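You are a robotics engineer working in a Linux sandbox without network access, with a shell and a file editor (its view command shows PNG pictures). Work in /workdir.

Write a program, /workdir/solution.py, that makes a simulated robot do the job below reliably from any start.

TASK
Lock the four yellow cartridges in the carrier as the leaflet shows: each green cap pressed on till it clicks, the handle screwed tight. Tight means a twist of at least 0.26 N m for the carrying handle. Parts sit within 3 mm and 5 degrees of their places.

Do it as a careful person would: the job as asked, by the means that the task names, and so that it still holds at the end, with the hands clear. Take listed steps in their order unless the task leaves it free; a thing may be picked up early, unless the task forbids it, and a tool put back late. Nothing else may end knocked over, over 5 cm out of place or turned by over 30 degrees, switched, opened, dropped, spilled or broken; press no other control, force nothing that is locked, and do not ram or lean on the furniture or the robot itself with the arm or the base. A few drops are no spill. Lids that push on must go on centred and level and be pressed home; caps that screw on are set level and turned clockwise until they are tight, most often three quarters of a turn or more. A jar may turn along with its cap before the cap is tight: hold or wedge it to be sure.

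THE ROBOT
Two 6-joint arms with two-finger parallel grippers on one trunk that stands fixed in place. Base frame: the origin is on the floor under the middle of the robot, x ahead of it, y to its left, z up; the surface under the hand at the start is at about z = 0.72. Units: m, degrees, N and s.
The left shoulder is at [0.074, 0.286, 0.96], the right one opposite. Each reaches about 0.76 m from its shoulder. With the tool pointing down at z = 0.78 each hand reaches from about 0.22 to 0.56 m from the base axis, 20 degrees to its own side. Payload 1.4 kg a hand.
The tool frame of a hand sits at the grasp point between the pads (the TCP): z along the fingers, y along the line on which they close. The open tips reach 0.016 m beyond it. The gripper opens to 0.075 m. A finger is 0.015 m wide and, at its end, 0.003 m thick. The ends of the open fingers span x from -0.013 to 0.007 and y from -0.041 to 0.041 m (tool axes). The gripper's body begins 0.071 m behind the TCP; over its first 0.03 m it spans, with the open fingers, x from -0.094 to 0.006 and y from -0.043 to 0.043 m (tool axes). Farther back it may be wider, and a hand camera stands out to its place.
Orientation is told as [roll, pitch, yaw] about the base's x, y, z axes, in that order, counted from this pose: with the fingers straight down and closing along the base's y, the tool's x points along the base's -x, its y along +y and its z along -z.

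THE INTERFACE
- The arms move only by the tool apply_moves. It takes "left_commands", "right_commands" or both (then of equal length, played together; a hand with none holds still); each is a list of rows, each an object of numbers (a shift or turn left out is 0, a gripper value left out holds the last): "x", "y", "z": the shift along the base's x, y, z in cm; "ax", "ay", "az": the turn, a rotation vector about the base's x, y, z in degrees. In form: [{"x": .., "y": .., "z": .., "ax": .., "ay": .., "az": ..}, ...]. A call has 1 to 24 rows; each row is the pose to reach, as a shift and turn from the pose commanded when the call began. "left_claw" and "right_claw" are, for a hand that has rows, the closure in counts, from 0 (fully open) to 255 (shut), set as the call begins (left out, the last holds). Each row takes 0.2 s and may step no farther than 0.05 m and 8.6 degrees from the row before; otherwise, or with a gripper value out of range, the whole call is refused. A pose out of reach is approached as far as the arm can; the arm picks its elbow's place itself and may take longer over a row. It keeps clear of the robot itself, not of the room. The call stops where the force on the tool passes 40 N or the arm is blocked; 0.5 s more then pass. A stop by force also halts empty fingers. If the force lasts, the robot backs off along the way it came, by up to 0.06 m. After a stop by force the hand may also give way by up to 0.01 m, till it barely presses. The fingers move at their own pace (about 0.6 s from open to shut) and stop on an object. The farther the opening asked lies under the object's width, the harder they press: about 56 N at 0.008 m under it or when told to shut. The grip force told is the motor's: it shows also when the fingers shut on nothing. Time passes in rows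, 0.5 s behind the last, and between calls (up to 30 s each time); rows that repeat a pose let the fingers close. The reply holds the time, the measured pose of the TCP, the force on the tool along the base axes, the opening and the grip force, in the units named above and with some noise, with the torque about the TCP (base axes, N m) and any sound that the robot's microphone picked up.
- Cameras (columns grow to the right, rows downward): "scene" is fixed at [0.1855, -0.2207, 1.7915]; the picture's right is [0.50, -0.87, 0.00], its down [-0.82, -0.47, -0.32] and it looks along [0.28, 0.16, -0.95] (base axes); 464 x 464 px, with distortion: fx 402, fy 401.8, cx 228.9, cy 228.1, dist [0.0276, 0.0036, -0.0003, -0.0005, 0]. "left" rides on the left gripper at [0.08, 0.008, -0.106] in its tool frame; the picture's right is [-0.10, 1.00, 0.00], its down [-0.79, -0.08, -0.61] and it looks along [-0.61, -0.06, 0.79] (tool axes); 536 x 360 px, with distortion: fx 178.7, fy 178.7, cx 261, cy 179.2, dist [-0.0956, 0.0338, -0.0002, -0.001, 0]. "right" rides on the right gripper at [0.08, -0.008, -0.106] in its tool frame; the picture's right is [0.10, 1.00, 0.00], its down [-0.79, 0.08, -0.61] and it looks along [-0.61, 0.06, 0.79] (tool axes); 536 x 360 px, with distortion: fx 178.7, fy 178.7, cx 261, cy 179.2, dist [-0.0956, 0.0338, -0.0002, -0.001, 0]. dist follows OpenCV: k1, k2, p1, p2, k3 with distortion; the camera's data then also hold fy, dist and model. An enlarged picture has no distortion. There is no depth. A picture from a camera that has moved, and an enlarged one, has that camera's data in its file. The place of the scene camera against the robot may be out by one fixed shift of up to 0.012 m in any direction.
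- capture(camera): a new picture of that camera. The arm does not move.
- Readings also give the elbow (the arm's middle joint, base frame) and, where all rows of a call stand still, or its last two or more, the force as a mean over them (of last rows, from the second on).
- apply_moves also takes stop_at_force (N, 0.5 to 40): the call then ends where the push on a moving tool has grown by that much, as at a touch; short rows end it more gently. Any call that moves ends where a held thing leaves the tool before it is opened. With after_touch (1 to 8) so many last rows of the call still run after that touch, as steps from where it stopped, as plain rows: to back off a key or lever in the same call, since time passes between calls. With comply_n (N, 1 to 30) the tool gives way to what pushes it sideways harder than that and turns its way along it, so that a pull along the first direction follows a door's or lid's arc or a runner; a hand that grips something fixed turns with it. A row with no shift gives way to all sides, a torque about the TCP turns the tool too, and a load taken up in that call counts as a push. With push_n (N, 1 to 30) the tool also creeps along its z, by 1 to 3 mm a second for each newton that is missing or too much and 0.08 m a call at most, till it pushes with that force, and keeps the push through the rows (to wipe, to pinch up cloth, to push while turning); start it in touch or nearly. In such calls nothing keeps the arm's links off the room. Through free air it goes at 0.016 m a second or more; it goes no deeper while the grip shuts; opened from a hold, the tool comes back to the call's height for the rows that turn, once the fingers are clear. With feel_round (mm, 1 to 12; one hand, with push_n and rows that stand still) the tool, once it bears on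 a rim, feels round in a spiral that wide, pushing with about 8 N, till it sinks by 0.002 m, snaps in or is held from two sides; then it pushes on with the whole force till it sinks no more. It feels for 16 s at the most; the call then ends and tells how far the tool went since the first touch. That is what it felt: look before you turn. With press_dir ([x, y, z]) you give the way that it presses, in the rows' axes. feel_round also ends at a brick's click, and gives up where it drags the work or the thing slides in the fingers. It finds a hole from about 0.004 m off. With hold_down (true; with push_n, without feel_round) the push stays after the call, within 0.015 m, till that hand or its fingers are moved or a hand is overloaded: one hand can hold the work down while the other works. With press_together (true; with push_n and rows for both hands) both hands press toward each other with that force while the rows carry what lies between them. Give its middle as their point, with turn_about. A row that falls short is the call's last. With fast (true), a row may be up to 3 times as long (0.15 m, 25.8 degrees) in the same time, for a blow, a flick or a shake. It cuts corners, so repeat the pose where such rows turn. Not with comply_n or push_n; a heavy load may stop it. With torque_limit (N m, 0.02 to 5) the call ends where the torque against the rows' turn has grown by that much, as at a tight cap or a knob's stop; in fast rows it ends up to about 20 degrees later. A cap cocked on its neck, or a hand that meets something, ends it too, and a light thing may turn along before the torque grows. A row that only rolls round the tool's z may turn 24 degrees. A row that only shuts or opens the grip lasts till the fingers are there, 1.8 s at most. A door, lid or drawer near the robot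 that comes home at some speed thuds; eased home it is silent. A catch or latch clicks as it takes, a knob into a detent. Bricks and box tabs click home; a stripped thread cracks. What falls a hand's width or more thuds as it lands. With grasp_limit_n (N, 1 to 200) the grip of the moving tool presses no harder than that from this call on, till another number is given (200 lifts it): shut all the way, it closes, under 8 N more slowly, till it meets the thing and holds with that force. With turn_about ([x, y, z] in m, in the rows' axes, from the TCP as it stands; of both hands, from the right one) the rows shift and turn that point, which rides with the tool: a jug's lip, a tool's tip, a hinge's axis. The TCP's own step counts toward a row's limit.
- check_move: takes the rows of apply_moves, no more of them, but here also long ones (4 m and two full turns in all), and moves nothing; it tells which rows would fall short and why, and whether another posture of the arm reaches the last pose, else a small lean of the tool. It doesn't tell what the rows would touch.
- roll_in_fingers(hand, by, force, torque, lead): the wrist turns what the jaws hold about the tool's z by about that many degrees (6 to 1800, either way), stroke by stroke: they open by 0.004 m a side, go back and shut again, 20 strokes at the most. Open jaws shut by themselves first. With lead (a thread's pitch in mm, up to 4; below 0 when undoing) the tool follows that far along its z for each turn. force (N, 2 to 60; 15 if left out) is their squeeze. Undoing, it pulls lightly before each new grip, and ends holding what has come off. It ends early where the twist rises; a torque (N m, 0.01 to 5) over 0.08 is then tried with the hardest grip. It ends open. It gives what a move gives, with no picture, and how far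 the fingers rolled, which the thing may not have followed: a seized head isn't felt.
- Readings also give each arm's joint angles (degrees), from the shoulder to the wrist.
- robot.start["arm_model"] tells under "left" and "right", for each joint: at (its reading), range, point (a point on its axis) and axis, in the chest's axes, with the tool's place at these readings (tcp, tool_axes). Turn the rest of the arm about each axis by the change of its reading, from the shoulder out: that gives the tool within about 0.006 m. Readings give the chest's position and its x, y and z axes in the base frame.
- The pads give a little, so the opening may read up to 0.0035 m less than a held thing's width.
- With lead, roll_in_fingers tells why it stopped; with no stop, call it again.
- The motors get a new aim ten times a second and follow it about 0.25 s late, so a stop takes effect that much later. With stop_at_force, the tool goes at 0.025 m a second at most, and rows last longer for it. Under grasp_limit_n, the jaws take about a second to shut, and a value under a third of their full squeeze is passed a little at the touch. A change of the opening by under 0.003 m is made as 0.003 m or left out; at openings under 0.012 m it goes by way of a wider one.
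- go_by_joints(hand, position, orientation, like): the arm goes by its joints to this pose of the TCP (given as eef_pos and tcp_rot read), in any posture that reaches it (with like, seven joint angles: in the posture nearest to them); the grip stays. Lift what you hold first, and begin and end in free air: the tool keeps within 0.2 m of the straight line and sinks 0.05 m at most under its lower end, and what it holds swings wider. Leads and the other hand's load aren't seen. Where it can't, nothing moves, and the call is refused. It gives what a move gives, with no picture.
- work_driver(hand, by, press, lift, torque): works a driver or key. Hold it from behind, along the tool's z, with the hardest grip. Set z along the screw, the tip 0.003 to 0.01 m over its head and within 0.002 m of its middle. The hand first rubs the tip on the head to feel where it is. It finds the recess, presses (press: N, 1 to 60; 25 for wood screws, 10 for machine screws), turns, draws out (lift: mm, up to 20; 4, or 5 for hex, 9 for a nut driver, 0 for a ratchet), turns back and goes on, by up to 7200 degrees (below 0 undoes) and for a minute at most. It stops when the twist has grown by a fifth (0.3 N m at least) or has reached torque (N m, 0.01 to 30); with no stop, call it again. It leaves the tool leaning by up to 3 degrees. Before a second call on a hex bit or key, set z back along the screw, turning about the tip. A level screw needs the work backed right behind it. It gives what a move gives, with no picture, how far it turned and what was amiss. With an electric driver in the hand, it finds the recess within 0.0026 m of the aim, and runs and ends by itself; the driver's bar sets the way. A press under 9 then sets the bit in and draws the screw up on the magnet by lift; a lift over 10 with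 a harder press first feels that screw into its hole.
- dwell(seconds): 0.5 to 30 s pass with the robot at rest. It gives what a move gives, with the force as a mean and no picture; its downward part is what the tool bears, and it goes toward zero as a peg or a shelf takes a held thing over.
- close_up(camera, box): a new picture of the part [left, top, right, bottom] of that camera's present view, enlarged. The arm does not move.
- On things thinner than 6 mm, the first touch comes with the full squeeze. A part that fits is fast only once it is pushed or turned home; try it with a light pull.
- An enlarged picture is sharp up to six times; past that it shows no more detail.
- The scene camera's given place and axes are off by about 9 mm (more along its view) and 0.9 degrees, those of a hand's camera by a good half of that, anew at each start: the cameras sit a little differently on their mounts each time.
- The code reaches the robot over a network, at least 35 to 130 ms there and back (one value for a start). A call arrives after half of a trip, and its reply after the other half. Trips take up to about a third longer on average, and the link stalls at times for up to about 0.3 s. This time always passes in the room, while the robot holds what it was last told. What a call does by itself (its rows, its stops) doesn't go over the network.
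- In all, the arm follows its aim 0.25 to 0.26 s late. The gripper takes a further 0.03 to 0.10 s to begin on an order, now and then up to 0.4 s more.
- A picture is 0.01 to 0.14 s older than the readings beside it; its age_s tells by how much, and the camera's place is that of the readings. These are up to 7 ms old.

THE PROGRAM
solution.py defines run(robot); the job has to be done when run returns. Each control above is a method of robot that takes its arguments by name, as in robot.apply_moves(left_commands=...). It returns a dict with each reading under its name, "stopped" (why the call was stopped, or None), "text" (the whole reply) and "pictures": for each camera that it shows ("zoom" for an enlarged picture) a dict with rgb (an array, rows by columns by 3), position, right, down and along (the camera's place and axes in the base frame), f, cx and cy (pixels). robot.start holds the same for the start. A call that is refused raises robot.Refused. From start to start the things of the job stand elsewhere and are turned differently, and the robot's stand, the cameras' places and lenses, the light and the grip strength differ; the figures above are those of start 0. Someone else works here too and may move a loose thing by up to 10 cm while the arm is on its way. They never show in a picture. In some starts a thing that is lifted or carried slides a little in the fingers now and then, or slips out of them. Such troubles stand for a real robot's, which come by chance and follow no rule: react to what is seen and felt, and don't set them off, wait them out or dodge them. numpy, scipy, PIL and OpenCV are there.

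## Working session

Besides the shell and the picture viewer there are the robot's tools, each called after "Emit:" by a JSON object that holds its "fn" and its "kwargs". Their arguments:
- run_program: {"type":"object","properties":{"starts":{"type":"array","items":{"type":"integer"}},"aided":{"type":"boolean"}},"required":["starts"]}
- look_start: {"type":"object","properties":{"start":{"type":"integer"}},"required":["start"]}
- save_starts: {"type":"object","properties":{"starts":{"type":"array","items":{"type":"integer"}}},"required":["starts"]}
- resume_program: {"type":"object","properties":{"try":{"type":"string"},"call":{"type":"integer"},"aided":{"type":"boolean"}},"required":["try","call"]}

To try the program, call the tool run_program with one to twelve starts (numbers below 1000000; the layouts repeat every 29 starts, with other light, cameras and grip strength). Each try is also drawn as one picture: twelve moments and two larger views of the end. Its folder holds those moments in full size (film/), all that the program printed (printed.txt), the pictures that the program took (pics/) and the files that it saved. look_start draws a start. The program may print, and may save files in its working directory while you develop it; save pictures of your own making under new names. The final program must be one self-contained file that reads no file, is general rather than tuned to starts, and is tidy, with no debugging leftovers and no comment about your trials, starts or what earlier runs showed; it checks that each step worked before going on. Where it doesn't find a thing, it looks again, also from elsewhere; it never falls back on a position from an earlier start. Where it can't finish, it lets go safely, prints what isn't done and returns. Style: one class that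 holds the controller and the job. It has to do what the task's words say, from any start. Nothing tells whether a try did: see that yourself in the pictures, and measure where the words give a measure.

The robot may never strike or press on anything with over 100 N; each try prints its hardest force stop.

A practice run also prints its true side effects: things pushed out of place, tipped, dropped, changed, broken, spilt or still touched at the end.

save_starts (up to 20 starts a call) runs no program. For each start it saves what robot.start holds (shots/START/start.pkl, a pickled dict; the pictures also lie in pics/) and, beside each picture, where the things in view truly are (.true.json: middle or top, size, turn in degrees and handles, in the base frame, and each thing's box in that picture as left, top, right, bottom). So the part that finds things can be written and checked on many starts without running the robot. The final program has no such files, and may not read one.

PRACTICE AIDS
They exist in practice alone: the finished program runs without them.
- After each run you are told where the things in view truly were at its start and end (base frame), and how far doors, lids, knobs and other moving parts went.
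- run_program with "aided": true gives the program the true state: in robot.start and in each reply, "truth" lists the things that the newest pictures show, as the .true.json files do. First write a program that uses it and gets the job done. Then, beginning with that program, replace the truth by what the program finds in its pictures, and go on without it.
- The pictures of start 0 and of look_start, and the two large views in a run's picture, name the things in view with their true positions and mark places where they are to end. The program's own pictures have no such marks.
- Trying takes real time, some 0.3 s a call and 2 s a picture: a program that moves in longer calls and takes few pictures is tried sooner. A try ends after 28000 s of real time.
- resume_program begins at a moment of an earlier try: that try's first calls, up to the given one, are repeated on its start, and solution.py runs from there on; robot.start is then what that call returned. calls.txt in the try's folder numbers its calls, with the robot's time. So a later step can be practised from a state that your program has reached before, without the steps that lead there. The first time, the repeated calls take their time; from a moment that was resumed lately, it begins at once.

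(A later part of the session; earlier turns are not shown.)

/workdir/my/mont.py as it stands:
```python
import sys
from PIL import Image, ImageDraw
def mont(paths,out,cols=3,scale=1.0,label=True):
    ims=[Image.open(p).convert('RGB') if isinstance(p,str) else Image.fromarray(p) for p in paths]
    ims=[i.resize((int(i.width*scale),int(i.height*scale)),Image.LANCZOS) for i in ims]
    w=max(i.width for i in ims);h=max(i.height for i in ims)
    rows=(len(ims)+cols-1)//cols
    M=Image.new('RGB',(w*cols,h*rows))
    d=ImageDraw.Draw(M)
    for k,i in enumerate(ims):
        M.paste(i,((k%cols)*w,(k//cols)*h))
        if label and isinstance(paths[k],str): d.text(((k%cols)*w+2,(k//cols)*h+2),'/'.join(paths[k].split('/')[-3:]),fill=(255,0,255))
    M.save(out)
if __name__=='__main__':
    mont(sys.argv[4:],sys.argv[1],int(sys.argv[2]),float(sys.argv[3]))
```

View /workdir/my/a.png

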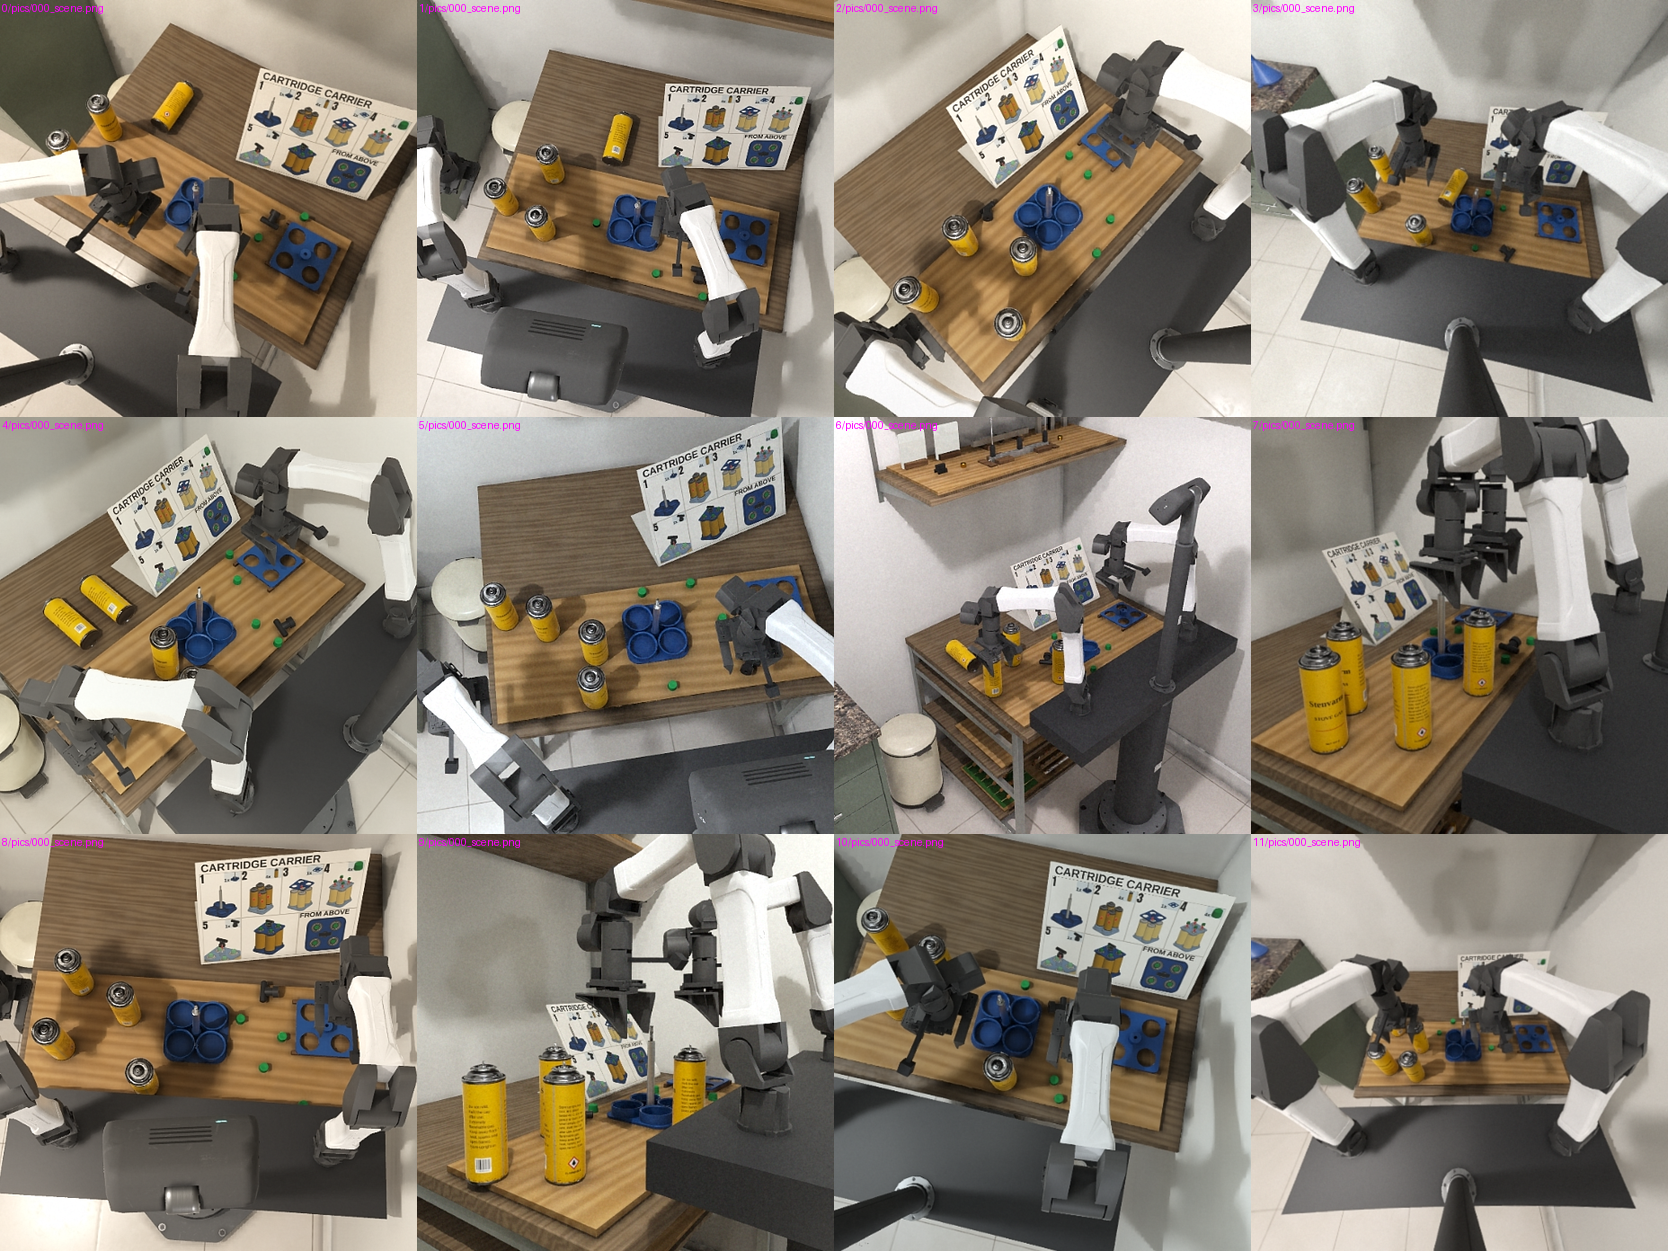

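```bash
cd /workdir; cat > my/kin0.py <<'E'
import numpy as np, pickle
from scipy.spatial.transform import Rotation as Ro
def fk(m,q):
    R=np.eye(3);t=np.zeros(3)
    pts=[];axs=[]
    for i in range(7):
        p=np.array(m['point'][i]);a=np.array(m['axis'][i])
        pts.append(R@p+t);axs.append(R@a)
        if i==2: continue
        Ri=Ro.from_rotvec(a/np.linalg.norm(a)*np.radians(q[i]-m['at'][i])).as_matrix()
        t=t+R@(p-Ri@p);R=R@Ri
    return R@np.array(m['tcp'])+t,R@np.array(m['tool_axes']).T,np.array(pts),np.array(axs)
if __name__=='__main__':
    np.set_printoptions(precision=4,suppress=True)
    for s in [0,1,2,7]:
        st=pickle.load(open(f'shots/{s}/start.pkl','rb'))
        for h in ['left','right']:
            m=st['arm_model'][h]
            p,R,pts,axs=fk(m,[0,0,0,90,0,90,0])
            print(s,h,p,R.T.ravel());print(pts.ravel());
            if s==0: print(axs)
    for s in range(20):
        st=pickle.load(open(f'shots/{s}/start.pkl','rb'))
        o=[]
        for h in ['left','right']:
            P=st['pictures'][h]
            R=Ro.from_euler('xyz',st[h+'_tcp_rot'],degrees=True).as_matrix()@np.diag([-1,1,-1])
            o+=[R.T@(P['position']-st[h+'_eef_pos']),R.T@P['along']]
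        print(s,*o,P['rgb'].shape,P['f'],P.get('fy'),P['cx'],P['cy'],P.get('dist'),P.get('model'),st['pictures']['scene']['rgb'].shape,st['pictures']['scene']['f'],st['pictures']['scene'].get('model'))
E
python3 my/kin0.py
cat > solution.py <<'E'
import pickle,time,os,sys
def run(robot):
    print(os.getcwd(),os.listdir('.'),sys.path, os.path.exists('/workdir/my/kin0.py'))
    def T(name,**k):
        t=time.time();r=getattr(robot,name)(**k);print('##',name,round(time.time()-t,2),list(r.get('pictures',{}).keys()),[k for k in r.keys()]);print(r['text']);return r
    r=T('apply_moves',left_commands=[{'z':1},{'z':2}])
    t=time.time()
    for k,v in r['pictures'].items(): print(k,v['rgb'].shape,time.time()-t)
    r=T('apply_moves',left_commands=[{'z':0}],left_claw=255)
    r=T('dwell',seconds=0.5)
    r=T('capture',camera='left')
    r=T('close_up',camera='left',box=[200,100,334,190])
    r=T('check_move',left_commands=[{'x':40}])
    r=T('check_move',left_commands=[{'x':-20,'z':-10}])
    r=T('check_move',left_commands=[{'y':-20}])
    r=T('go_by_joints',hand='left',position=[0.3,0.3,1.05],orientation=[0,-20,0])
E
```

```text
0 left [0.5654 0.3001 0.28  ] [ 0.0001 -0.     -1.     -0.0001  1.     -0.0001  1.      0.0001  0.0001]
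[ 0.06    0.3    -0.0409  0.0799  0.3     0.      0.0799  0.3     0.
  0.08    0.3     0.264   0.325   0.3     0.3241  0.399   0.3     0.3636
  0.4343  0.3     0.324 ]
[[ 0.      0.     -1.    ]
 [-0.0001  1.      0.    ]
 [ 0.      0.      0.    ]
 [-0.0001  1.      0.    ]
 [-0.0001  1.     -0.    ]
 [-0.0001 -0.      1.    ]
 [-1.     -0.0001 -0.0001]]
0 right [ 0.5653 -0.2999  0.28  ] [ 0.     -0.     -1.     -0.0001  1.     -0.0001  1.      0.0001  0.    ]
[ 0.06   -0.3    -0.0409  0.08   -0.2999  0.      0.08   -0.2999  0.
  0.08   -0.3     0.264   0.325  -0.3     0.324   0.399  -0.3     0.3635
  0.4343 -0.3     0.324 ]
[[ 0.      0.      1.    ]
 [-0.0001  1.      0.    ]
 [ 0.      0.      0.    ]
 [-0.0001  1.      0.    ]
 [-0.0001  1.     -0.    ]
 [ 0.      0.     -1.    ]
 [ 1.      0.0001  0.    ]]
1 left [0.5652 0.3    0.28  ] [ 0.      0.     -1.      0.0001  1.     -0.0001  1.     -0.0001  0.    ]
[ 0.06    0.3    -0.0409  0.08    0.3     0.      0.08    0.3     0.
  0.08    0.3     0.264   0.325   0.3     0.324   0.399   0.3     0.3635
  0.4343  0.3     0.324 ]
1 right [ 0.5653 -0.3001  0.2799] [-0.0001 -0.0001 -1.      0.0001  1.     -0.0001  1.     -0.0001 -0.    ]
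[ 0.06   -0.3    -0.0409  0.08   -0.3    -0.      0.08   -0.3    -0.
  0.08   -0.3     0.264   0.325  -0.3     0.324   0.399  -0.3     0.3635
  0.4343 -0.3     0.3239]
2 left [0.5653 0.3    0.28  ] [-0.      0.0001 -1.      0.0001  1.      0.      1.     -0.0001  0.    ]
[ 0.06    0.3    -0.0409  0.08    0.3    -0.      0.08    0.3    -0.
  0.0799  0.2999  0.264   0.325   0.3     0.3241  0.399   0.3     0.3636
  0.4343  0.3     0.324 ]
2 right [ 0.5653 -0.3     0.28  ] [-0.     -0.0001 -1.     -0.0002  1.     -0.0001  1.      0.0002 -0.    ]
[ 0.06   -0.3    -0.0409  0.08   -0.3     0.      0.08   -0.3     0.
  0.08   -0.3     0.264   0.325  -0.3     0.324   0.399  -0.2999  0.3635
  0.4343 -0.3     0.324 ]
7 left [0.5653 0.2999 0.2799] [-0.0002  0.0001 -1.      0.0001  1.      0.0001  1.     -0.0001 -0.0002]
[ 0.06    0.3    -0.0409  0.08    0.3     0.      0.08    0.3     0.
  0.0801  0.2999  0.264   0.3251  0.2999  0.324   0.3991  0.3     0.3634
  0.4344  0.2999  0.3239]
7 right [ 0.5653 -0.2999  0.2799] [-0.0001 -0.     -1.     -0.0001  1.     -0.0001  1.      0.0001 -0.0001]
[ 0.06   -0.3    -0.0409  0.08   -0.3     0.      0.08   -0.3     0.
  0.08   -0.3     0.264   0.325  -0.3     0.324   0.399  -0.3     0.3635
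  0.4343 -0.3     0.324 ]
0 [ 0.0795  0.0071 -0.1066] [-0.6093 -0.0602  0.7907] [ 0.0798 -0.0085 -0.1067] [-0.6085  0.0598  0.7913] (360, 536, 3) 178.7 178.7 261.0 179.2 [-0.0956  0.0338 -0.0002 -0.001   0.    ] radial (464, 464, 3) 402.0 radial
1 [ 0.0789  0.0077 -0.1064] [-0.6086 -0.0583  0.7914] [ 0.0792 -0.008  -0.1065] [-0.6092  0.0606  0.7907] (360, 536, 3) 178.7 178.7 261.0 179.2 [-0.0956  0.0338 -0.0002 -0.001   0.    ] radial (464, 464, 3) 506.8 radial
2 [ 0.0798  0.0069 -0.1065] [-0.6102 -0.0594  0.79  ] [ 0.0795 -0.0082 -0.1065] [-0.6098  0.0598  0.7903] (360, 536, 3) 178.7 178.7 261.0 179.2 [-0.0956  0.0338 -0.0002 -0.001   0.    ] radial (464, 464, 3) 407.1 radial
3 [ 0.0802  0.008  -0.1066] [-0.6089 -0.0595  0.7909] [ 0.0801 -0.0079 -0.1062] [-0.6087  0.0592  0.7912] (360, 536, 3) 178.7 178.7 261.0 179.2 [-0.0956  0.0338 -0.0002 -0.001   0.    ] radial (464, 464, 3) 213.3 radial
4 [ 0.0794  0.0075 -0.1064] [-0.6092 -0.0602  0.7908] [ 0.0791 -0.0084 -0.1064] [-0.6093  0.0597  0.7908] (360, 536, 3) 178.7 178.7 261.0 179.2 [-0.0956  0.0338 -0.0002 -0.001   0.    ] radial (464, 464, 3) 550.7 radial
5 [ 0.0794  0.0085 -0.1068] [-0.6074 -0.0586  0.7922] [ 0.0792 -0.0074 -0.1061] [-0.6075  0.0591  0.7921] (360, 536, 3) 178.7 178.7 261.0 179.2 [-0.0956  0.0338 -0.0002 -0.001   0.    ] radial (464, 464, 3) 626.1 radial
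6 [ 0.0777  0.0074 -0.1043] [-0.61   -0.0603  0.7901] [ 0.0797 -0.0078 -0.1057] [-0.6085  0.0588  0.7914] (360, 536, 3) 178.7 178.7 261.0 179.2 [-0.0956  0.0338 -0.0002 -0.001   0.    ] radial (464, 464, 3) 626.1 radial
7 [ 0.0792  0.0073 -0.1064] [-0.6094 -0.0589  0.7907] [ 0.0793 -0.0079 -0.1064] [-0.6103  0.0599  0.7899] (360, 536, 3) 178.7 178.7 261.0 179.2 [-0.0956  0.0338 -0.0002 -0.001   0.    ] radial (464, 464, 3) 446.9 radial
8 [ 0.0792  0.0081 -0.1063] [-0.6101 -0.0594  0.7901] [ 0.0792 -0.0075 -0.1062] [-0.6102  0.0592  0.7901] (360, 536, 3) 178.7 178.7 261.0 179.2 [-0.0956  0.0338 -0.0002 -0.001   0.    ] radial (464, 464, 3) 626.1 radial
9 [ 0.0793  0.0072 -0.1068] [-0.6084 -0.059   0.7914] [ 0.0796 -0.0083 -0.1063] [-0.6086  0.0602  0.7912] (360, 536, 3) 178.7 178.7 261.0 179.2 [-0.0956  0.0338 -0.0002 -0.001   0.    ] radial (464, 464, 3) 466.2 radial
10 [ 0.0791  0.0084 -0.1066] [-0.6089 -0.0592  0.7911] [ 0.0795 -0.0074 -0.1066] [-0.608   0.0607  0.7916] (360, 536, 3) 178.7 178.7 261.0 179.2 [-0.0956  0.0338 -0.0002 -0.001   0.    ] radial (464, 464, 3) 465.4 radial
11 [ 0.0792  0.0082 -0.1064] [-0.6085 -0.0594  0.7913] [ 0.0796 -0.0074 -0.1063] [-0.608   0.0599  0.7916] (360, 536, 3) 178.7 178.7 261.0 179.2 [-0.0956  0.0338 -0.0002 -0.001   0.    ] radial (464, 464, 3) 196.9 radial
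12 [ 0.0799  0.0079 -0.1065] [-0.6083 -0.0608  0.7913] [ 0.0801 -0.0077 -0.1061] [-0.6096  0.059   0.7905] (360, 536, 3) 178.7 178.7 261.0 179.2 [-0.0956  0.0338 -0.0002 -0.001   0.    ] radial (464, 464, 3) 436.4 radial
13 [ 0.079   0.0076 -0.1066] [-0.608  -0.0593  0.7917] [ 0.079  -0.0079 -0.1063] [-0.6091  0.0594  0.7909] (360, 536, 3) 178.7 178.7 261.0 179.2 [-0.0956  0.0338 -0.0002 -0.001   0.    ] radial (464, 464, 3) 626.1 radial
14 [ 0.0799  0.0075 -0.1066] [-0.6094 -0.0599  0.7907] [ 0.0797 -0.0077 -0.1068] [-0.6093  0.0594  0.7908] (360, 536, 3) 178.7 178.7 261.0 179.2 [-0.0956  0.0338 -0.0002 -0.001   0.    ] radial (464, 464, 3) 495.5 radial
15 [ 0.0799  0.0082 -0.1066] [-0.6085 -0.0588  0.7914] [ 0.0795 -0.0074 -0.1062] [-0.6088  0.0605  0.7911] (360, 536, 3) 178.7 178.7 261.0 179.2 [-0.0956  0.0338 -0.0002 -0.001   0.    ] radial (464, 464, 3) 626.1 radial
16 [ 0.0793  0.0072 -0.1064] [-0.6088 -0.062   0.7908] [ 0.0794 -0.008  -0.1062] [-0.6101  0.0569  0.7903] (360, 536, 3) 178.7 178.7 261.0 179.2 [-0.0956  0.0338 -0.0002 -0.001   0.    ] radial (464, 464, 3) 619.6 radial
17 [ 0.0796  0.0088 -0.1066] [-0.6093 -0.0602  0.7906] [ 0.0795 -0.0069 -0.1065] [-0.6093  0.0602  0.7907] (360, 536, 3) 178.7 178.7 261.0 179.2 [-0.0956  0.0338 -0.0002 -0.001   0.    ] radial (464, 464, 3) 386.7 radial
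18 [ 0.0801  0.0082 -0.1063] [-0.6089 -0.059   0.791 ] [ 0.0797 -0.0081 -0.1063] [-0.6083  0.0597  0.7915] (360, 536, 3) 178.7 178.7 261.0 179.2 [-0.0956  0.0338 -0.0002 -0.001   0.    ] radial (464, 464, 3) 166.6 radial
19 [ 0.079   0.0075 -0.1066] [-0.6087 -0.0595  0.7912] [ 0.0791 -0.0075 -0.1065] [-0.609   0.0581  0.7911] (360, 536, 3) 178.7 178.7 261.0 179.2 [-0.0956  0.0338 -0.0002 -0.001   0.    ] radial (464, 464, 3) 451.0 radial
```

Emit:
{"fn": "run_program", "kwargs": {"starts": [0]}}

```text
start 0: the program ran to its end; ended at 5 s after 9 calls; force stops 0; side effects: none; picture: runs/003_start0/film.png
truly, at the start (base frame, m): yellow gas cartridge middle [0.726, 0.217, 0.754], turned 90.0 degrees; yellow gas cartridge middle [0.54, 0.343, 0.83], turned -17.0 degrees; yellow gas cartridge middle [0.323, 0.152, 0.83], turned 93.0 degrees; yellow gas cartridge middle [0.392, 0.368, 0.83], turned -105.0 degrees; yoke plate middle [0.485, -0.365, 0.76], turned -90.0 degrees; carrying handle middle [0.538, -0.238, 0.748], turned -92.0 degrees; green stem cap middle [0.468, -0.229, 0.744], turned 24.0 degrees; green stem cap middle [0.593, -0.318, 0.744], turned -9.0 degrees; green stem cap middle [0.441, -0.147, 0.744], turned 76.0 degrees; green stem cap middle [0.332, -0.22, 0.744], turned -143.0 degrees; carrier base middle [0.455, -0.03, 0.843], turned -90.0 degrees; cartridge board middle [0.435, -0.03, 0.733], turned -90.0 degrees
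truly, at the end (base frame, m): yellow gas cartridge middle [0.726, 0.217, 0.754], turned 90.0 degrees; yellow gas cartridge middle [0.54, 0.343, 0.83], turned -17.0 degrees; yellow gas cartridge middle [0.323, 0.152, 0.83], turned 93.0 degrees; yellow gas cartridge middle [0.392, 0.368, 0.83], turned -105.0 degrees; yoke plate middle [0.485, -0.365, 0.76], turned -90.0 degrees; carrying handle middle [0.538, -0.238, 0.748], turned -92.0 degrees; green stem cap middle [0.468, -0.229, 0.744], turned 24.0 degrees; green stem cap middle [0.593, -0.318, 0.744], turned -9.0 degrees; green stem cap middle [0.441, -0.147, 0.744], turned 76.0 degrees; green stem cap middle [0.332, -0.22, 0.744], turned -143.0 degrees; carrier base middle [0.455, -0.03, 0.843], turned -90.0 degrees; cartridge board middle [0.435, -0.03, 0.733], turned -90.0 degrees
66]
left_wrist_torque: [-0.07, -0.05, -0.04]
left_width: 0.0
left_grasp_force: 35.9
left_joint angles: [43.8, 16.3, 0.0, 83.7, 79.4, 89.6, 43.5]
left_elbow: [0.1279, 0.2352, 1.2129]
right_eef_pos: [0.2945, -0.1522, 0.969]
right_tcp_rot: [-0.2, 1.0, 0.0]
right_ft_force: [-0.1, -0.3, 0.3]
right_mean force: [-0.04, 0.4, 0.13]
right_wrist_torque: [0.05, -0.01, -0.03]
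right_width: 0.075
right_grasp_force: 0.1
right_joint angles: [27.8, 10.3, 0.0, 96.0, 74.7, 89.7, 27.8]
right_elbow: [0.119, -0.2689, 1.2199]
chest position: [0.0001, 0.0001, 0.9601]
chest axes: [[1.0, 0.0, 0.0], [0.0, 1.0, 0.0], [0.0, 0.0, 1.0]]
## capture 0.41 ['left'] ['stopped', 'text', 'taken', 'pictures']
taken
## close_up 0.33 ['zoom'] ['stopped', 'text', '3.85 times; it has an f, cx and cy of its own', 'pictures']
3.85 times; it has an f, cx and cy of its own
## check_move 0.11 [] ['stopped', 'text', 'left hand would fall short', 'pictures']
left hand would fall short: row 1 (row 1: joint 4 at its end (1 is at the shoulder); short by 0.307 m and 0.0 degrees; no clear posture reaches the last pose from here)
## check_move 0.07 [] ['stopped', 'text', 'every row is in reach', 'pictures']
every row is in reach
## check_move 0.11 [] ['stopped', 'text', 'left hand would fall short', 'pictures']
left hand would fall short: row 1 (row 1: the arm would meet the other arm; short by 0.119 m and 0.0 degrees; no clear posture reaches the last pose from here)
## go_by_joints 0.8 [] ['stopped', 'text', 'time', 'left_eef_pos', 'left_tcp_rot', 'left_ft_force', 'left_wrist_torque', 'left_width', 'left_grasp_force', 'left_joint angles', 'left_elbow', 'right_eef_pos', 'right_tcp_rot', 'right_ft_force', 'right_wrist_torque', 'right_width', 'right_grasp_force', 'right_joint angles', 'right_elbow', 'chest position', 'chest axes', 'pictures']
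time: 5.0
left_eef_pos: [0.3015, 0.2997, 1.0504]
left_tcp_rot: [0.1, -20.0, 0.0]
left_ft_force: [2.8, -1.1, 2.4]
left_wrist_torque: [0.0, 0.04, 0.06]
left_width: 0.0
left_grasp_force: 36.0
left_joint angles: [0.2, -13.3, 0.0, 99.9, 73.4, 90.2, 0.1]
left_elbow: [0.0192, 0.3, 1.2169]
right_eef_pos: [0.2944, -0.152, 0.969]
right_tcp_rot: [-0.2, 1.0, 0.0]
right_ft_force: [0.2, -0.8, -0.6]
right_wrist_torque: [0.01, -0.04, -0.04]
right_width: 0.075
right_grasp_force: 0.3
right_joint angles: [27.8, 10.3, 0.0, 96.0, 74.7, 89.7, 27.8]
right_elbow: [0.119, -0.2689, 1.2199]
chest position: [0.0001, 0.0001, 0.9601]
chest axes: [[1.0, 0.0001, 0.0], [-0.0001, 1.0, 0.0], [0.0, 0.0, 1.0]]
```

```bash
cd /workdir; head -c 4200 runs/003_start0/printed.txt; ls runs/003_start0/pics; python3 my/mont.py my/a.png 2 1.4 runs/003_start0/pics/00[12]_left.png runs/003_start0/pics/00*_zoom.png runs/003_start0/film/11*.png
```

```text
## apply_moves 0.63 [] ['stopped', 'text', 'time', 'left_eef_pos', 'left_tcp_rot', 'left_ft_force', 'left_wrist_torque', 'left_width', 'left_grasp_force', 'left_joint angles', 'left_elbow', 'right_eef_pos', 'right_tcp_rot', 'right_ft_force', 'right_wrist_torque', 'right_width', 'right_grasp_force', 'right_joint angles', 'right_elbow', "left joints allow a turn about the tool's z of", 'chest position', 'chest axes', 'pictures']
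time: 1.0
left_eef_pos: [0.2664, 0.0588, 0.989]
left_tcp_rot: [-0.7, -0.1, -0.2]
left_ft_force: [-1.7, 2.2, -2.1]
left_wrist_torque: [-0.06, -0.07, -0.02]
left_width: 0.075
left_grasp_force: 0.0
left_joint angles: [43.7, 16.2, 0.0, 84.0, 79.3, 89.6, 43.5]
left_elbow: [0.1282, 0.2351, 1.214]
right_eef_pos: [0.2945, -0.1521, 0.969]
right_tcp_rot: [-0.2, 1.0, 0.0]
right_ft_force: [0.5, 0.3, 0.0]
right_wrist_torque: [-0.04, 0.02, 0.0]
right_width: 0.075
right_grasp_force: 0.0
right_joint angles: [27.8, 10.3, 0.0, 96.0, 74.7, 89.7, 27.8]
right_elbow: [0.119, -0.2689, 1.2199]
left joints allow a turn about the tool's z of: [170.0, -70.0]
chest position: [0.0001, 0.0001, 0.9601]
chest axes: [[1.0, 0.0, 0.0], [0.0, 1.0, 0.0], [0.0, 0.0, 1.0]]
## apply_moves 0.83 [] ['stopped', 'text', 'time', 'left_eef_pos', 'left_tcp_rot', 'left_ft_force', 'left_mean force', 'left_wrist_torque', 'left_width', 'left_grasp_force', 'left_joint angles', 'left_elbow', 'right_eef_pos', 'right_tcp_rot', 'right_ft_force', 'right_mean force', 'right_wrist_torque', 'right_width', 'right_grasp_force', 'right_joint angles', 'right_elbow', "left joints allow a turn about the tool's z of", 'chest position', 'chest axes', 'pictures']
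time: 2.3
left_eef_pos: [0.2664, 0.0586, 0.9896]
left_tcp_rot: [-0.7, -0.1, -0.3]
left_ft_force: [-0.7, 0.7, -2.3]
left_mean force: [-0.83, 1.08, -1.17]
left_wrist_torque: [-0.02, -0.01, 0.01]
left_width: 0.0
left_grasp_force: 35.5
left_joint angles: [43.8, 16.3, 0.0, 83.7, 79.4, 89.6, 43.5]
left_elbow: [0.1279, 0.2352, 1.2129]
right_eef_pos: [0.2945, -0.1522, 0.969]
right_tcp_rot: [-0.2, 1.0, 0.0]
right_ft_force: [-0.1, 0.3, -0.3]
right_mean force: [0.12, 0.28, 0.0]
right_wrist_torque: [-0.02, 0.0, 0.01]
right_width: 0.075
right_grasp_force: 0.1
right_joint angles: [27.8, 10.3, 0.0, 96.0, 74.7, 89.7, 27.8]
right_elbow: [0.119, -0.2689, 1.2199]
left joints allow a turn about the tool's z of: [170.0, -70.0]
chest position: [0.0001, 0.0001, 0.9601]
chest axes: [[1.0, 0.0, 0.0], [0.0, 1.0, 0.0], [0.0, 0.0, 1.0]]
## dwell 0.61 [] ['stopped', 'text', 'time', 'left_eef_pos', 'left_tcp_rot', 'left_ft_force', 'left_mean force', 'left_wrist_torque', 'left_width', 'left_grasp_force', 'left_joint angles', 'left_elbow', 'right_eef_pos', 'right_tcp_rot', 'right_ft_force', 'right_mean force', 'right_wrist_torque', 'right_width', 'right_grasp_force', 'right_joint angles', 'right_elbow', 'chest position', 'chest axes', 'pictures']
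time: 3.4
left_eef_pos: [0.2665, 0.0586, 0.9896]
left_tcp_rot: [-0.7, -0.1, -0.3]
left_ft_force: [-0.5, 1.6, -0.7]
left_mean force: [-1.14, 1.36, -0.66]
left_wrist_torque: [-0.07, -0.05, -0.04]
left_width: 0.0
left_grasp_force: 35.9
left_joint angles: [43.8, 16.3, 0.0, 83.7, 79.4, 89.6, 43.5]
left_elbow: [0.1279, 0.2352, 1.2129]
right_eef_pos: [0.2945, -0.1522, 0.969]
right_tcp_rot: [-0.2, 1.0, 0.0]
right_ft_force: [-0.1, -0.3, 0.3]
right_mean force: [-0.04, 0.4, 0.13]
right_wrist_torque: [0.05, -0.01, -0.03]
right_width: 0.075
right_grasp_force: 0.1
right_joint angles: [27.8, 10.3, 0.0, 96.0, 74.7, 89.7, 27.8]
right_elbow: [0.119, -0.2689, 1.2199]
chest position: [0.0001, 0.0001, 0.9601]
chest axes: [[1.0, 0.0, 0.0], [0.0, 1.0, 0.0], [0.0, 0.0, 1.0]]
## capture 0.41 ['left'] ['stopped', 'text', 'taken', 'pictures']
taken
## close_up 0.33 000_left.json
000_left.png
000_right.json
000_right.png
000_scene.json
000_scene.png
004_left.json
004_left.png
005_zoom.json
005_zoom.pngTraceback (most recent call last):
  File "/workdir/my/mont.py", line 15, in <module>
    mont(sys.argv[4:],sys.argv[1],int(sys.argv[2]),float(sys.argv[3]))
    ~~~~^^^^^^^^^^^^^^^^^^^^^^^^^^^^^^^^^^^^^^^^^^^^^^^^^^^^^^^^^^^^^^
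  File "/workdir/my/mont.py", line 4, in mont
    ims=[Image.open(p).convert('RGB') if isinstance(p,str) else Image.fromarray(p) for p in paths]
         ~~~~~~~~~~^^^
    fp = builtins.open(filename, "rb")
FileNotFoundError: [Errno 2] No such file or directory: 'runs/003_start0/pics/00[12]_left.png'
```

View /workdir/my/a.png

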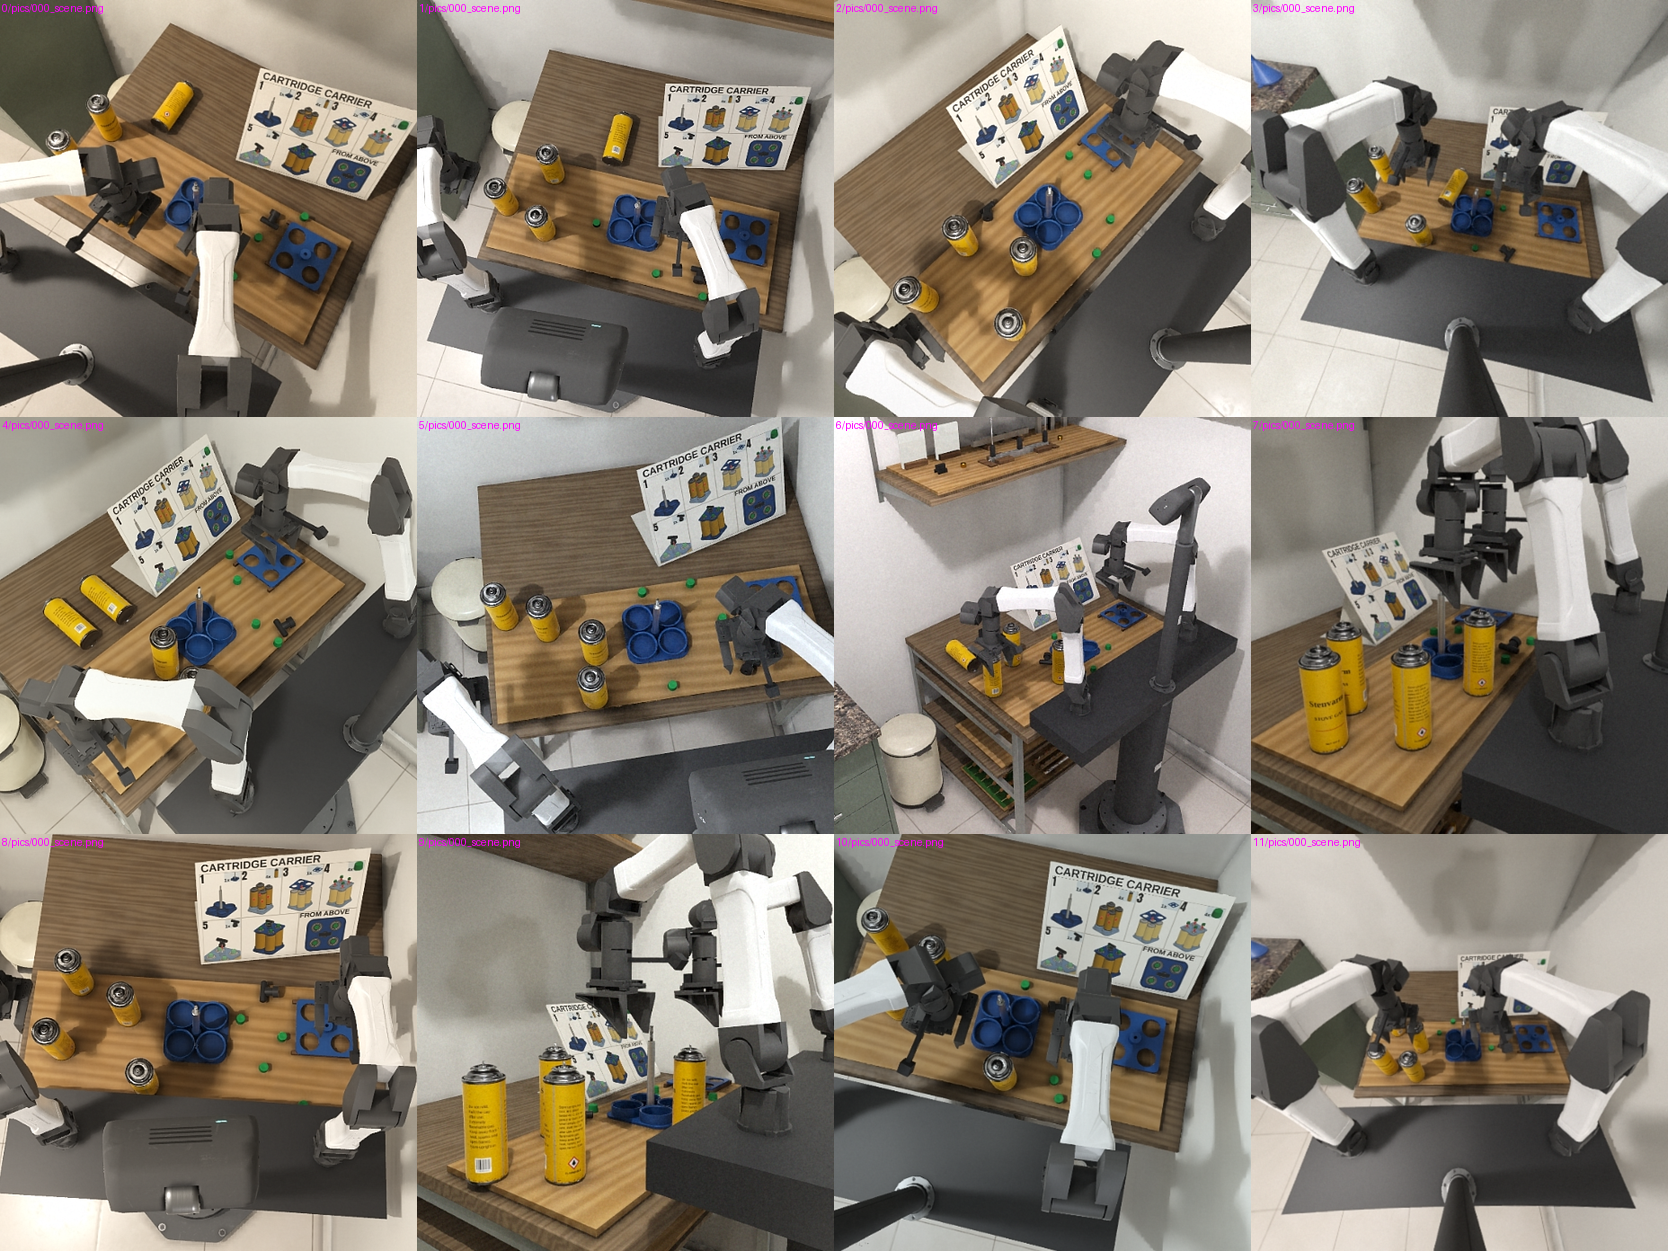

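```bash
cd /workdir; cat > my/lib.py <<'E'
import numpy as np, pickle, json, math
from scipy.spatial.transform import Rotation as Ro
np.set_printoptions(precision=4,suppress=True,linewidth=170)
DOWN=np.diag([-1.,1,-1])
def rv(v): return Ro.from_rotvec(v).as_matrix()
def Rx(d): return rv([math.radians(d),0,0])
def Ry(d): return rv([0,math.radians(d),0])
def Rz(d): return rv([0,0,math.radians(d)])
def T(p,R=np.eye(3)):
    M=np.eye(4);M[:3,:3]=R;M[:3,3]=p;return M
inv=np.linalg.inv
def tool(p,yaw=0,tilt=0,side=0): return T(p,Rz(yaw)@Ry(-tilt)@Rx(side)@DOWN)
def pose(r,h): return T(r[h+'_eef_pos'],Ro.from_euler('xyz',r[h+'_tcp_rot'],degrees=True).as_matrix()@DOWN)
def campose(P): return T(P['position'],Ro.from_matrix(np.c_[P['right'],P['down'],P['along']]).as_matrix())
Z0=np.array([[0,0,1.],[0,1,0],[-1,0,0]])
SG={'left':1,'right':-1}
LO=np.array([-148,-88,2,-88,2,-118.]);HI=np.array([173,118,175,88,178,118.])
def fk(h,q,frames=False):
    s=SG[h]
    F=[T([0.06,0.3*s,0.96],Rz(-s*q[0]))]
    F.append(F[-1]@T([0.02,0,0],Ry(q[1])))
    F.append(F[-1]@T([0,0,0.264],Ry(q[2]-90)))
    F.append(F[-1]@T([0.245,0,0.06],Ry(q[3])))
    F.append(F[-1]@T([0.074,0,0],Rz(s*(q[4]-90))))
    F.append(F[-1]@T([0,0,0],Rx(-s*q[5])))
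    F.append(F[-1]@T([0.1663,0,-0.044],Z0))
    return F if frames else F[-1]
def ik(h,M):
    s=SG[h];R=M[:3,:3]
    W=M[:3,3]-0.1663*R[:,2]-0.044*R[:,0]-[0.06,0.3*s,0.96]
    a=math.atan2(W[1],W[0]);A=rv([0,0,-a])@R@Z0.T
    d=A[:,0];j5=math.asin(np.clip(d[1],-1,1));p=math.atan2(-d[2],d[0])
    B=rv([0,0,-j5])@rv([0,-p,0])@A;j6=math.atan2(B[2,1],B[1,1])
    r=math.hypot(W[0],W[1])-0.02-0.074*math.cos(p);z=W[2]+0.074*math.sin(p)
    L1=0.264;L2=math.hypot(0.245,0.06);D=math.hypot(r,z)
    c=(L1*L1+D*D-L2*L2)/(2*L1*D)
    if abs(c)>1: return None
    q2=math.atan2(r,z)-math.acos(c)
    f=math.atan2(-(z-L1*math.cos(q2)),r-L1*math.sin(q2))+math.atan2(0.06,0.245)
    q=np.degrees([-s*a,q2,f-q2+math.pi/2,p-f,math.pi/2+s*j5,-s*j6])
    return q
def ok(q,m=2): return q is not None and np.all(q>LO+m) and np.all(q<HI-m)
def joints(r,h): return np.delete(np.array(r[h+'_joint angles']),2)
class Dev:
    def __init__(s,robot):
        s.r=robot;s.last=robot.start;s.log=[]
        s.cmd={h:pose(s.last,h) for h in SG}
    def rows(s,h,poses,step=0.03,ang=6):
        out=[];A=s.cmd[h];C=A
        for B in poses:
            w=Ro.from_matrix(B[:3,:3]@A[:3,:3].T).as_rotvec()
            n=max(1,math.ceil(np.linalg.norm(B[:3,3]-A[:3,3])/step),math.ceil(np.degrees(np.linalg.norm(w))/ang))
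            for i in range(1,n+1): out.append(T(A[:3,3]+(B[:3,3]-A[:3,3])*i/n,rv(w*i/n)@A[:3,:3]))
            A=B
        return out
    def rel(s,h,B):
        C=s.cmd[h];d=(B[:3,3]-C[:3,3])*100;w=np.degrees(Ro.from_matrix(B[:3,:3]@C[:3,:3].T).as_rotvec())
        return dict(zip(['x','y','z','ax','ay','az'],map(float,[*d,*w])))
    def move(s,h,poses,step=0.03,ang=6,claw=None,hold=0,**k):
        if isinstance(poses,np.ndarray) and poses.ndim==2: poses=[poses]
        P=s.rows(h,poses,step,ang);P+=[P[-1]]*hold
        while P:
            part,P=P[:24],P[24:]
            a={h+'_commands':[s.rel(h,B) for B in part]}
            if claw is not None:a[h+'_claw']=int(claw)
            s.last=s.r.apply_moves(**a,**k)
            s.cmd[h]=part[-1]
            extra={k:v for k,v in s.last.items() if not k.startswith(('left_','right_','chest','text','pictures','time','truth','left joints','right joints')) and v is not None}
            if extra: print('   !!',extra)
            if s.last['stopped']:
                s.cmd[h]=pose(s.last,h);break
        return s.last
    def grip(s,h,claw,n=4,**k): return s.move(h,s.cmd[h],claw=claw,hold=n,**k)
    def goj(s,h,M):
        e=Ro.from_matrix(M[:3,:3]@DOWN).as_euler('xyz',degrees=True)
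        s.last=s.r.go_by_joints(hand=h,position=[float(x) for x in M[:3,3]],orientation=[float(x) for x in e]);s.cmd[h]=M
    def jmove(s,h,M,**k):
        q0=ik(h,s.cmd[h]);q1=ik(h,M)
        n=int(np.abs(q1-q0).max()/3)+1
        return s.move(h,[fk(h,q0+(q1-q0)*i/n) for i in range(1,n+1)],step=0.045,ang=8,**k)
    def shot(s,cam,box=None,tag=''):
        r=s.r.capture(camera=cam) if box is None else s.r.close_up(camera=cam,box=[int(b) for b in box])
        P=r['pictures'][cam if box is None else 'zoom']
        s.log.append(dict(cam=cam,box=box,tag=tag,pic=P,state={k:v for k,v in s.last.items() if k not in('pictures','text','truth')},truth=r.get('truth'),cmd=dict(s.cmd)))
        return r
    def save(s): pickle.dump(s.log,open('log.pkl','wb'))
    def show(s,h,tag=''):
        M=pose(s.last,h);C=s.cmd[h]
        print(tag,'t',s.last['time'],'p',M[:3,3],'err',(M[:3,3]-C[:3,3])*1000,np.round(np.degrees(Ro.from_matrix(M[:3,:3]@C[:3,:3].T).as_rotvec()),1),'F',s.last.get(h+'_mean force',s.last[h+'_ft_force']),'T',s.last[h+'_wrist_torque'],'w',s.last[h+'_width'],s.last[h+'_grasp_force'])
CAM={'left':T([0.08,0.008,-0.106],Ro.from_matrix(np.c_[[-.1,.995,0],[-.787,-.079,-.612],[-.609,-.06,.791]]).as_matrix()),
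     'right':T([0.08,-0.008,-0.106],Ro.from_matrix(np.c_[[.1,.995,0],[-.787,.079,-.612],[-.609,.06,.791]]).as_matrix())}
def project(P,X,C=None):
    import cv2
    C=campose(P) if C is None else C
    Y=(np.atleast_2d(X)-C[:3,3])@C[:3,:3]
    x=Y[:,0]/Y[:,2];y=Y[:,1]/Y[:,2]
    if P.get('dist') is not None:
        k1,k2,p1,p2,k3=P['dist'];r2=x*x+y*y;g=1+k1*r2+k2*r2*r2+k3*r2**3
        x,y=x*g+2*p1*x*y+p2*(r2+2*x*x),y*g+p1*(r2+2*y*y)+2*p2*x*y
    return np.c_[P['cx']+P['f']*x,P['cy']+P.get('fy',P['f'])*y]
E
cd my; python3 - <<'E'
from lib import *
for s in range(6):
    st=pickle.load(open(f'../shots/{s}/start.pkl','rb'))
    for h in SG:
        q=joints(st,h);M=pose(st,h)
        print((fk(h,q)-M)[:3,3]*1000,ik(h,M)-q, np.abs(ik(h,fk(h,q+[3,4,5,-6,17,30]))-q-[3,4,5,-6,17,30]).max())
# min tilt for reach
for name,z in [('can',0.90),('canup',0.94),('cap',0.95),('handle',0.985),('handleup',1.01),('table',0.745)]:
    row=[]
    for d in np.arange(0.15,0.72,0.05):
        t=[t for t in range(-60,91,2) if ok(ik('left',tool([0.06+d,0.3,z],0,t)),3)]
        row.append(f'{d:.2f}:{(t[0],t[-1]) if t else None}')
    print(name,*row)
E
```

```text
[-0.2598 -0.2336 -0.1776] [-0.0743 -0.0077 -0.0278  0.0222 -0.035  -0.0728] 1.4210854715202004e-14
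[-0.154  -0.2135  0.0962] [ 0.0271  0.0324 -0.0213 -0.0334  0.0101  0.0229] 5.684341886080802e-14
[ 0.0775 -0.0233 -0.1359] [ 0.0085  0.0206 -0.045   0.0588  0.0341  0.0048] 1.4210854715202004e-14
[ 0.0922 -0.2056  0.2455] [ 0.001  -0.0011  0.0636 -0.0521 -0.0522  0.1015] 2.842170943040401e-14
[-0.2898 -0.0775  0.0601] [ 0.0266  0.0574 -0.0492 -0.0171  0.0417  0.0246] 2.842170943040401e-14
[-0.078  -0.1602  0.1832] [-0.0067 -0.0232  0.0596 -0.0803 -0.0629 -0.0067] 1.4210854715202004e-14
[-0.0774  0.0671  0.033 ] [ 0.0225  0.0904 -0.0939  0.0781  0.0302  0.0221] 5.684341886080802e-14
[-0.0358  0.4756  0.5142] [-0.0873  0.0098  0.1184 -0.059  -0.0522 -0.0869] 2.842170943040401e-14
[-0.093   0.1815 -0.1752] [ 0.0852  0.0092 -0.0402  0.0459  0.0812  0.0813] 7.105427357601002e-14
[-0.1236 -0.115   0.0491] [ 0.0128  0.0094 -0.0062 -0.0295  0.0022  0.0129] 2.842170943040401e-14
[-0.4228  0.5447  0.4769] [ 0.0876  0.0318  0.0666 -0.068  -0.1042 -0.0183] 1.4210854715202004e-14
[-0.1511 -0.2492 -0.2303] [ 0.0034 -0.0524 -0.0023 -0.0596 -0.044   0.0038] 8.526512829121202e-14
can 0.15:(-46, 50) 0.20:(-36, 60) 0.25:(-28, 62) 0.30:(-22, 68) 0.35:(-14, 82) 0.40:(-6, 84) 0.45:(2, 86) 0.50:(10, 90) 0.55:(22, 90) 0.60:(34, 90) 0.65:(44, 90) 0.70:(58, 90)
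canup 0.15:(-30, 56) 0.20:(-24, 68) 0.25:(-20, 70) 0.30:(-14, 76) 0.35:(-8, 86) 0.40:(-2, 90) 0.45:(6, 90) 0.50:(16, 90) 0.55:(26, 90) 0.60:(36, 90) 0.65:(48, 90) 0.70:(60, 90)
cap 0.15:(-26, 56) 0.20:(-22, 68) 0.25:(-18, 74) 0.30:(-12, 78) 0.35:(-6, 88) 0.40:(0, 90) 0.45:(8, 90) 0.50:(16, 90) 0.55:(26, 90) 0.60:(38, 90) 0.65:(48, 90) 0.70:(60, 90)
handle 0.15:(-10, 62) 0.20:(-10, 72) 0.25:(-8, 82) 0.30:(-4, 84) 0.35:(0, 90) 0.40:(6, 90) 0.45:(12, 90) 0.50:(20, 90) 0.55:(30, 90) 0.60:(42, 90) 0.65:(52, 90) 0.70:(64, 90)
handleup 0.15:(0, 66) 0.20:(-2, 76) 0.25:(-2, 88) 0.30:(0, 90) 0.35:(4, 90) 0.40:(10, 90) 0.45:(16, 90) 0.50:(24, 90) 0.55:(34, 90) 0.60:(44, 90) 0.65:(54, 90) 0.70:(66, 90)
table 0.15:(-60, 18) 0.20:(-60, 30) 0.25:(-50, 42) 0.30:(-40, 54) 0.35:(-30, 60) 0.40:(-20, 66) 0.45:(-10, 70) 0.50:(4, 76) 0.55:(14, 82) 0.60:(26, 90) 0.65:(40, 90) 0.70:(54, 90)
```

```bash
cd /workdir; cat > solution.py <<'E'
import sys; sys.path.insert(0,'/workdir/my')
from lib import *
def run(robot):
    D=Dev(robot);rng=np.random.default_rng(1)
    base=[np.array(o['centre']) for o in robot.start['truth'] if o['name']=='carrier base'][0];base[2]=0.75
    park={h:tool([0.30,0.45*SG[h],1.08],15*SG[h],25) for h in SG}
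    for h in SG:
        M=D.cmd[h];D.jmove(h,tool(M[:3,3]*[1,1,0]+[0,0,1.06],0,20));D.jmove(h,park[h]);D.show(h)
    D.shot('scene')
    for h in SG:
        n=0
        while n<26:
            M=tool([rng.uniform(0.22,0.6),SG[h]*rng.uniform(-0.1,0.35),rng.uniform(1.01,1.12)],-SG[h]*rng.uniform(-50,110),rng.uniform(-5,40),rng.uniform(-25,25))
            if not ok(ik(h,M),5): continue
            C=M@CAM[h]
            if C[2,3]<1.03: continue
            Y=inv(C)@[*base,1]
            if Y[2]<0 or abs(Y[0]/Y[2])>0.9 or not -0.75<Y[1]/Y[2]<-0.1: continue
            q0=ik(h,D.cmd[h]);q1=ik(h,M)
            path=[fk(h,q0+(q1-q0)*t) for t in np.linspace(0,1,10)]
            if min(min(P[2,3],(P@CAM[h])[2,3]-0.02) for P in path)<1.0: continue
            D.jmove(h,M,hold=2);D.show(h,n)
            r=D.shot(h,tag='full');u=project(r['pictures'][h],base)[0]
            w=max(45,178.7*0.17/Y[2]);hh=w*360/536
            u=np.clip(u,[w,hh],[536-w,360-hh])
            D.shot(h,[u[0]-w,u[1]-hh,u[0]+w,u[1]+hh],tag='zoom')
            n+=1
        D.jmove(h,park[h])
    D.save()
E
```

```text
(no output)
```

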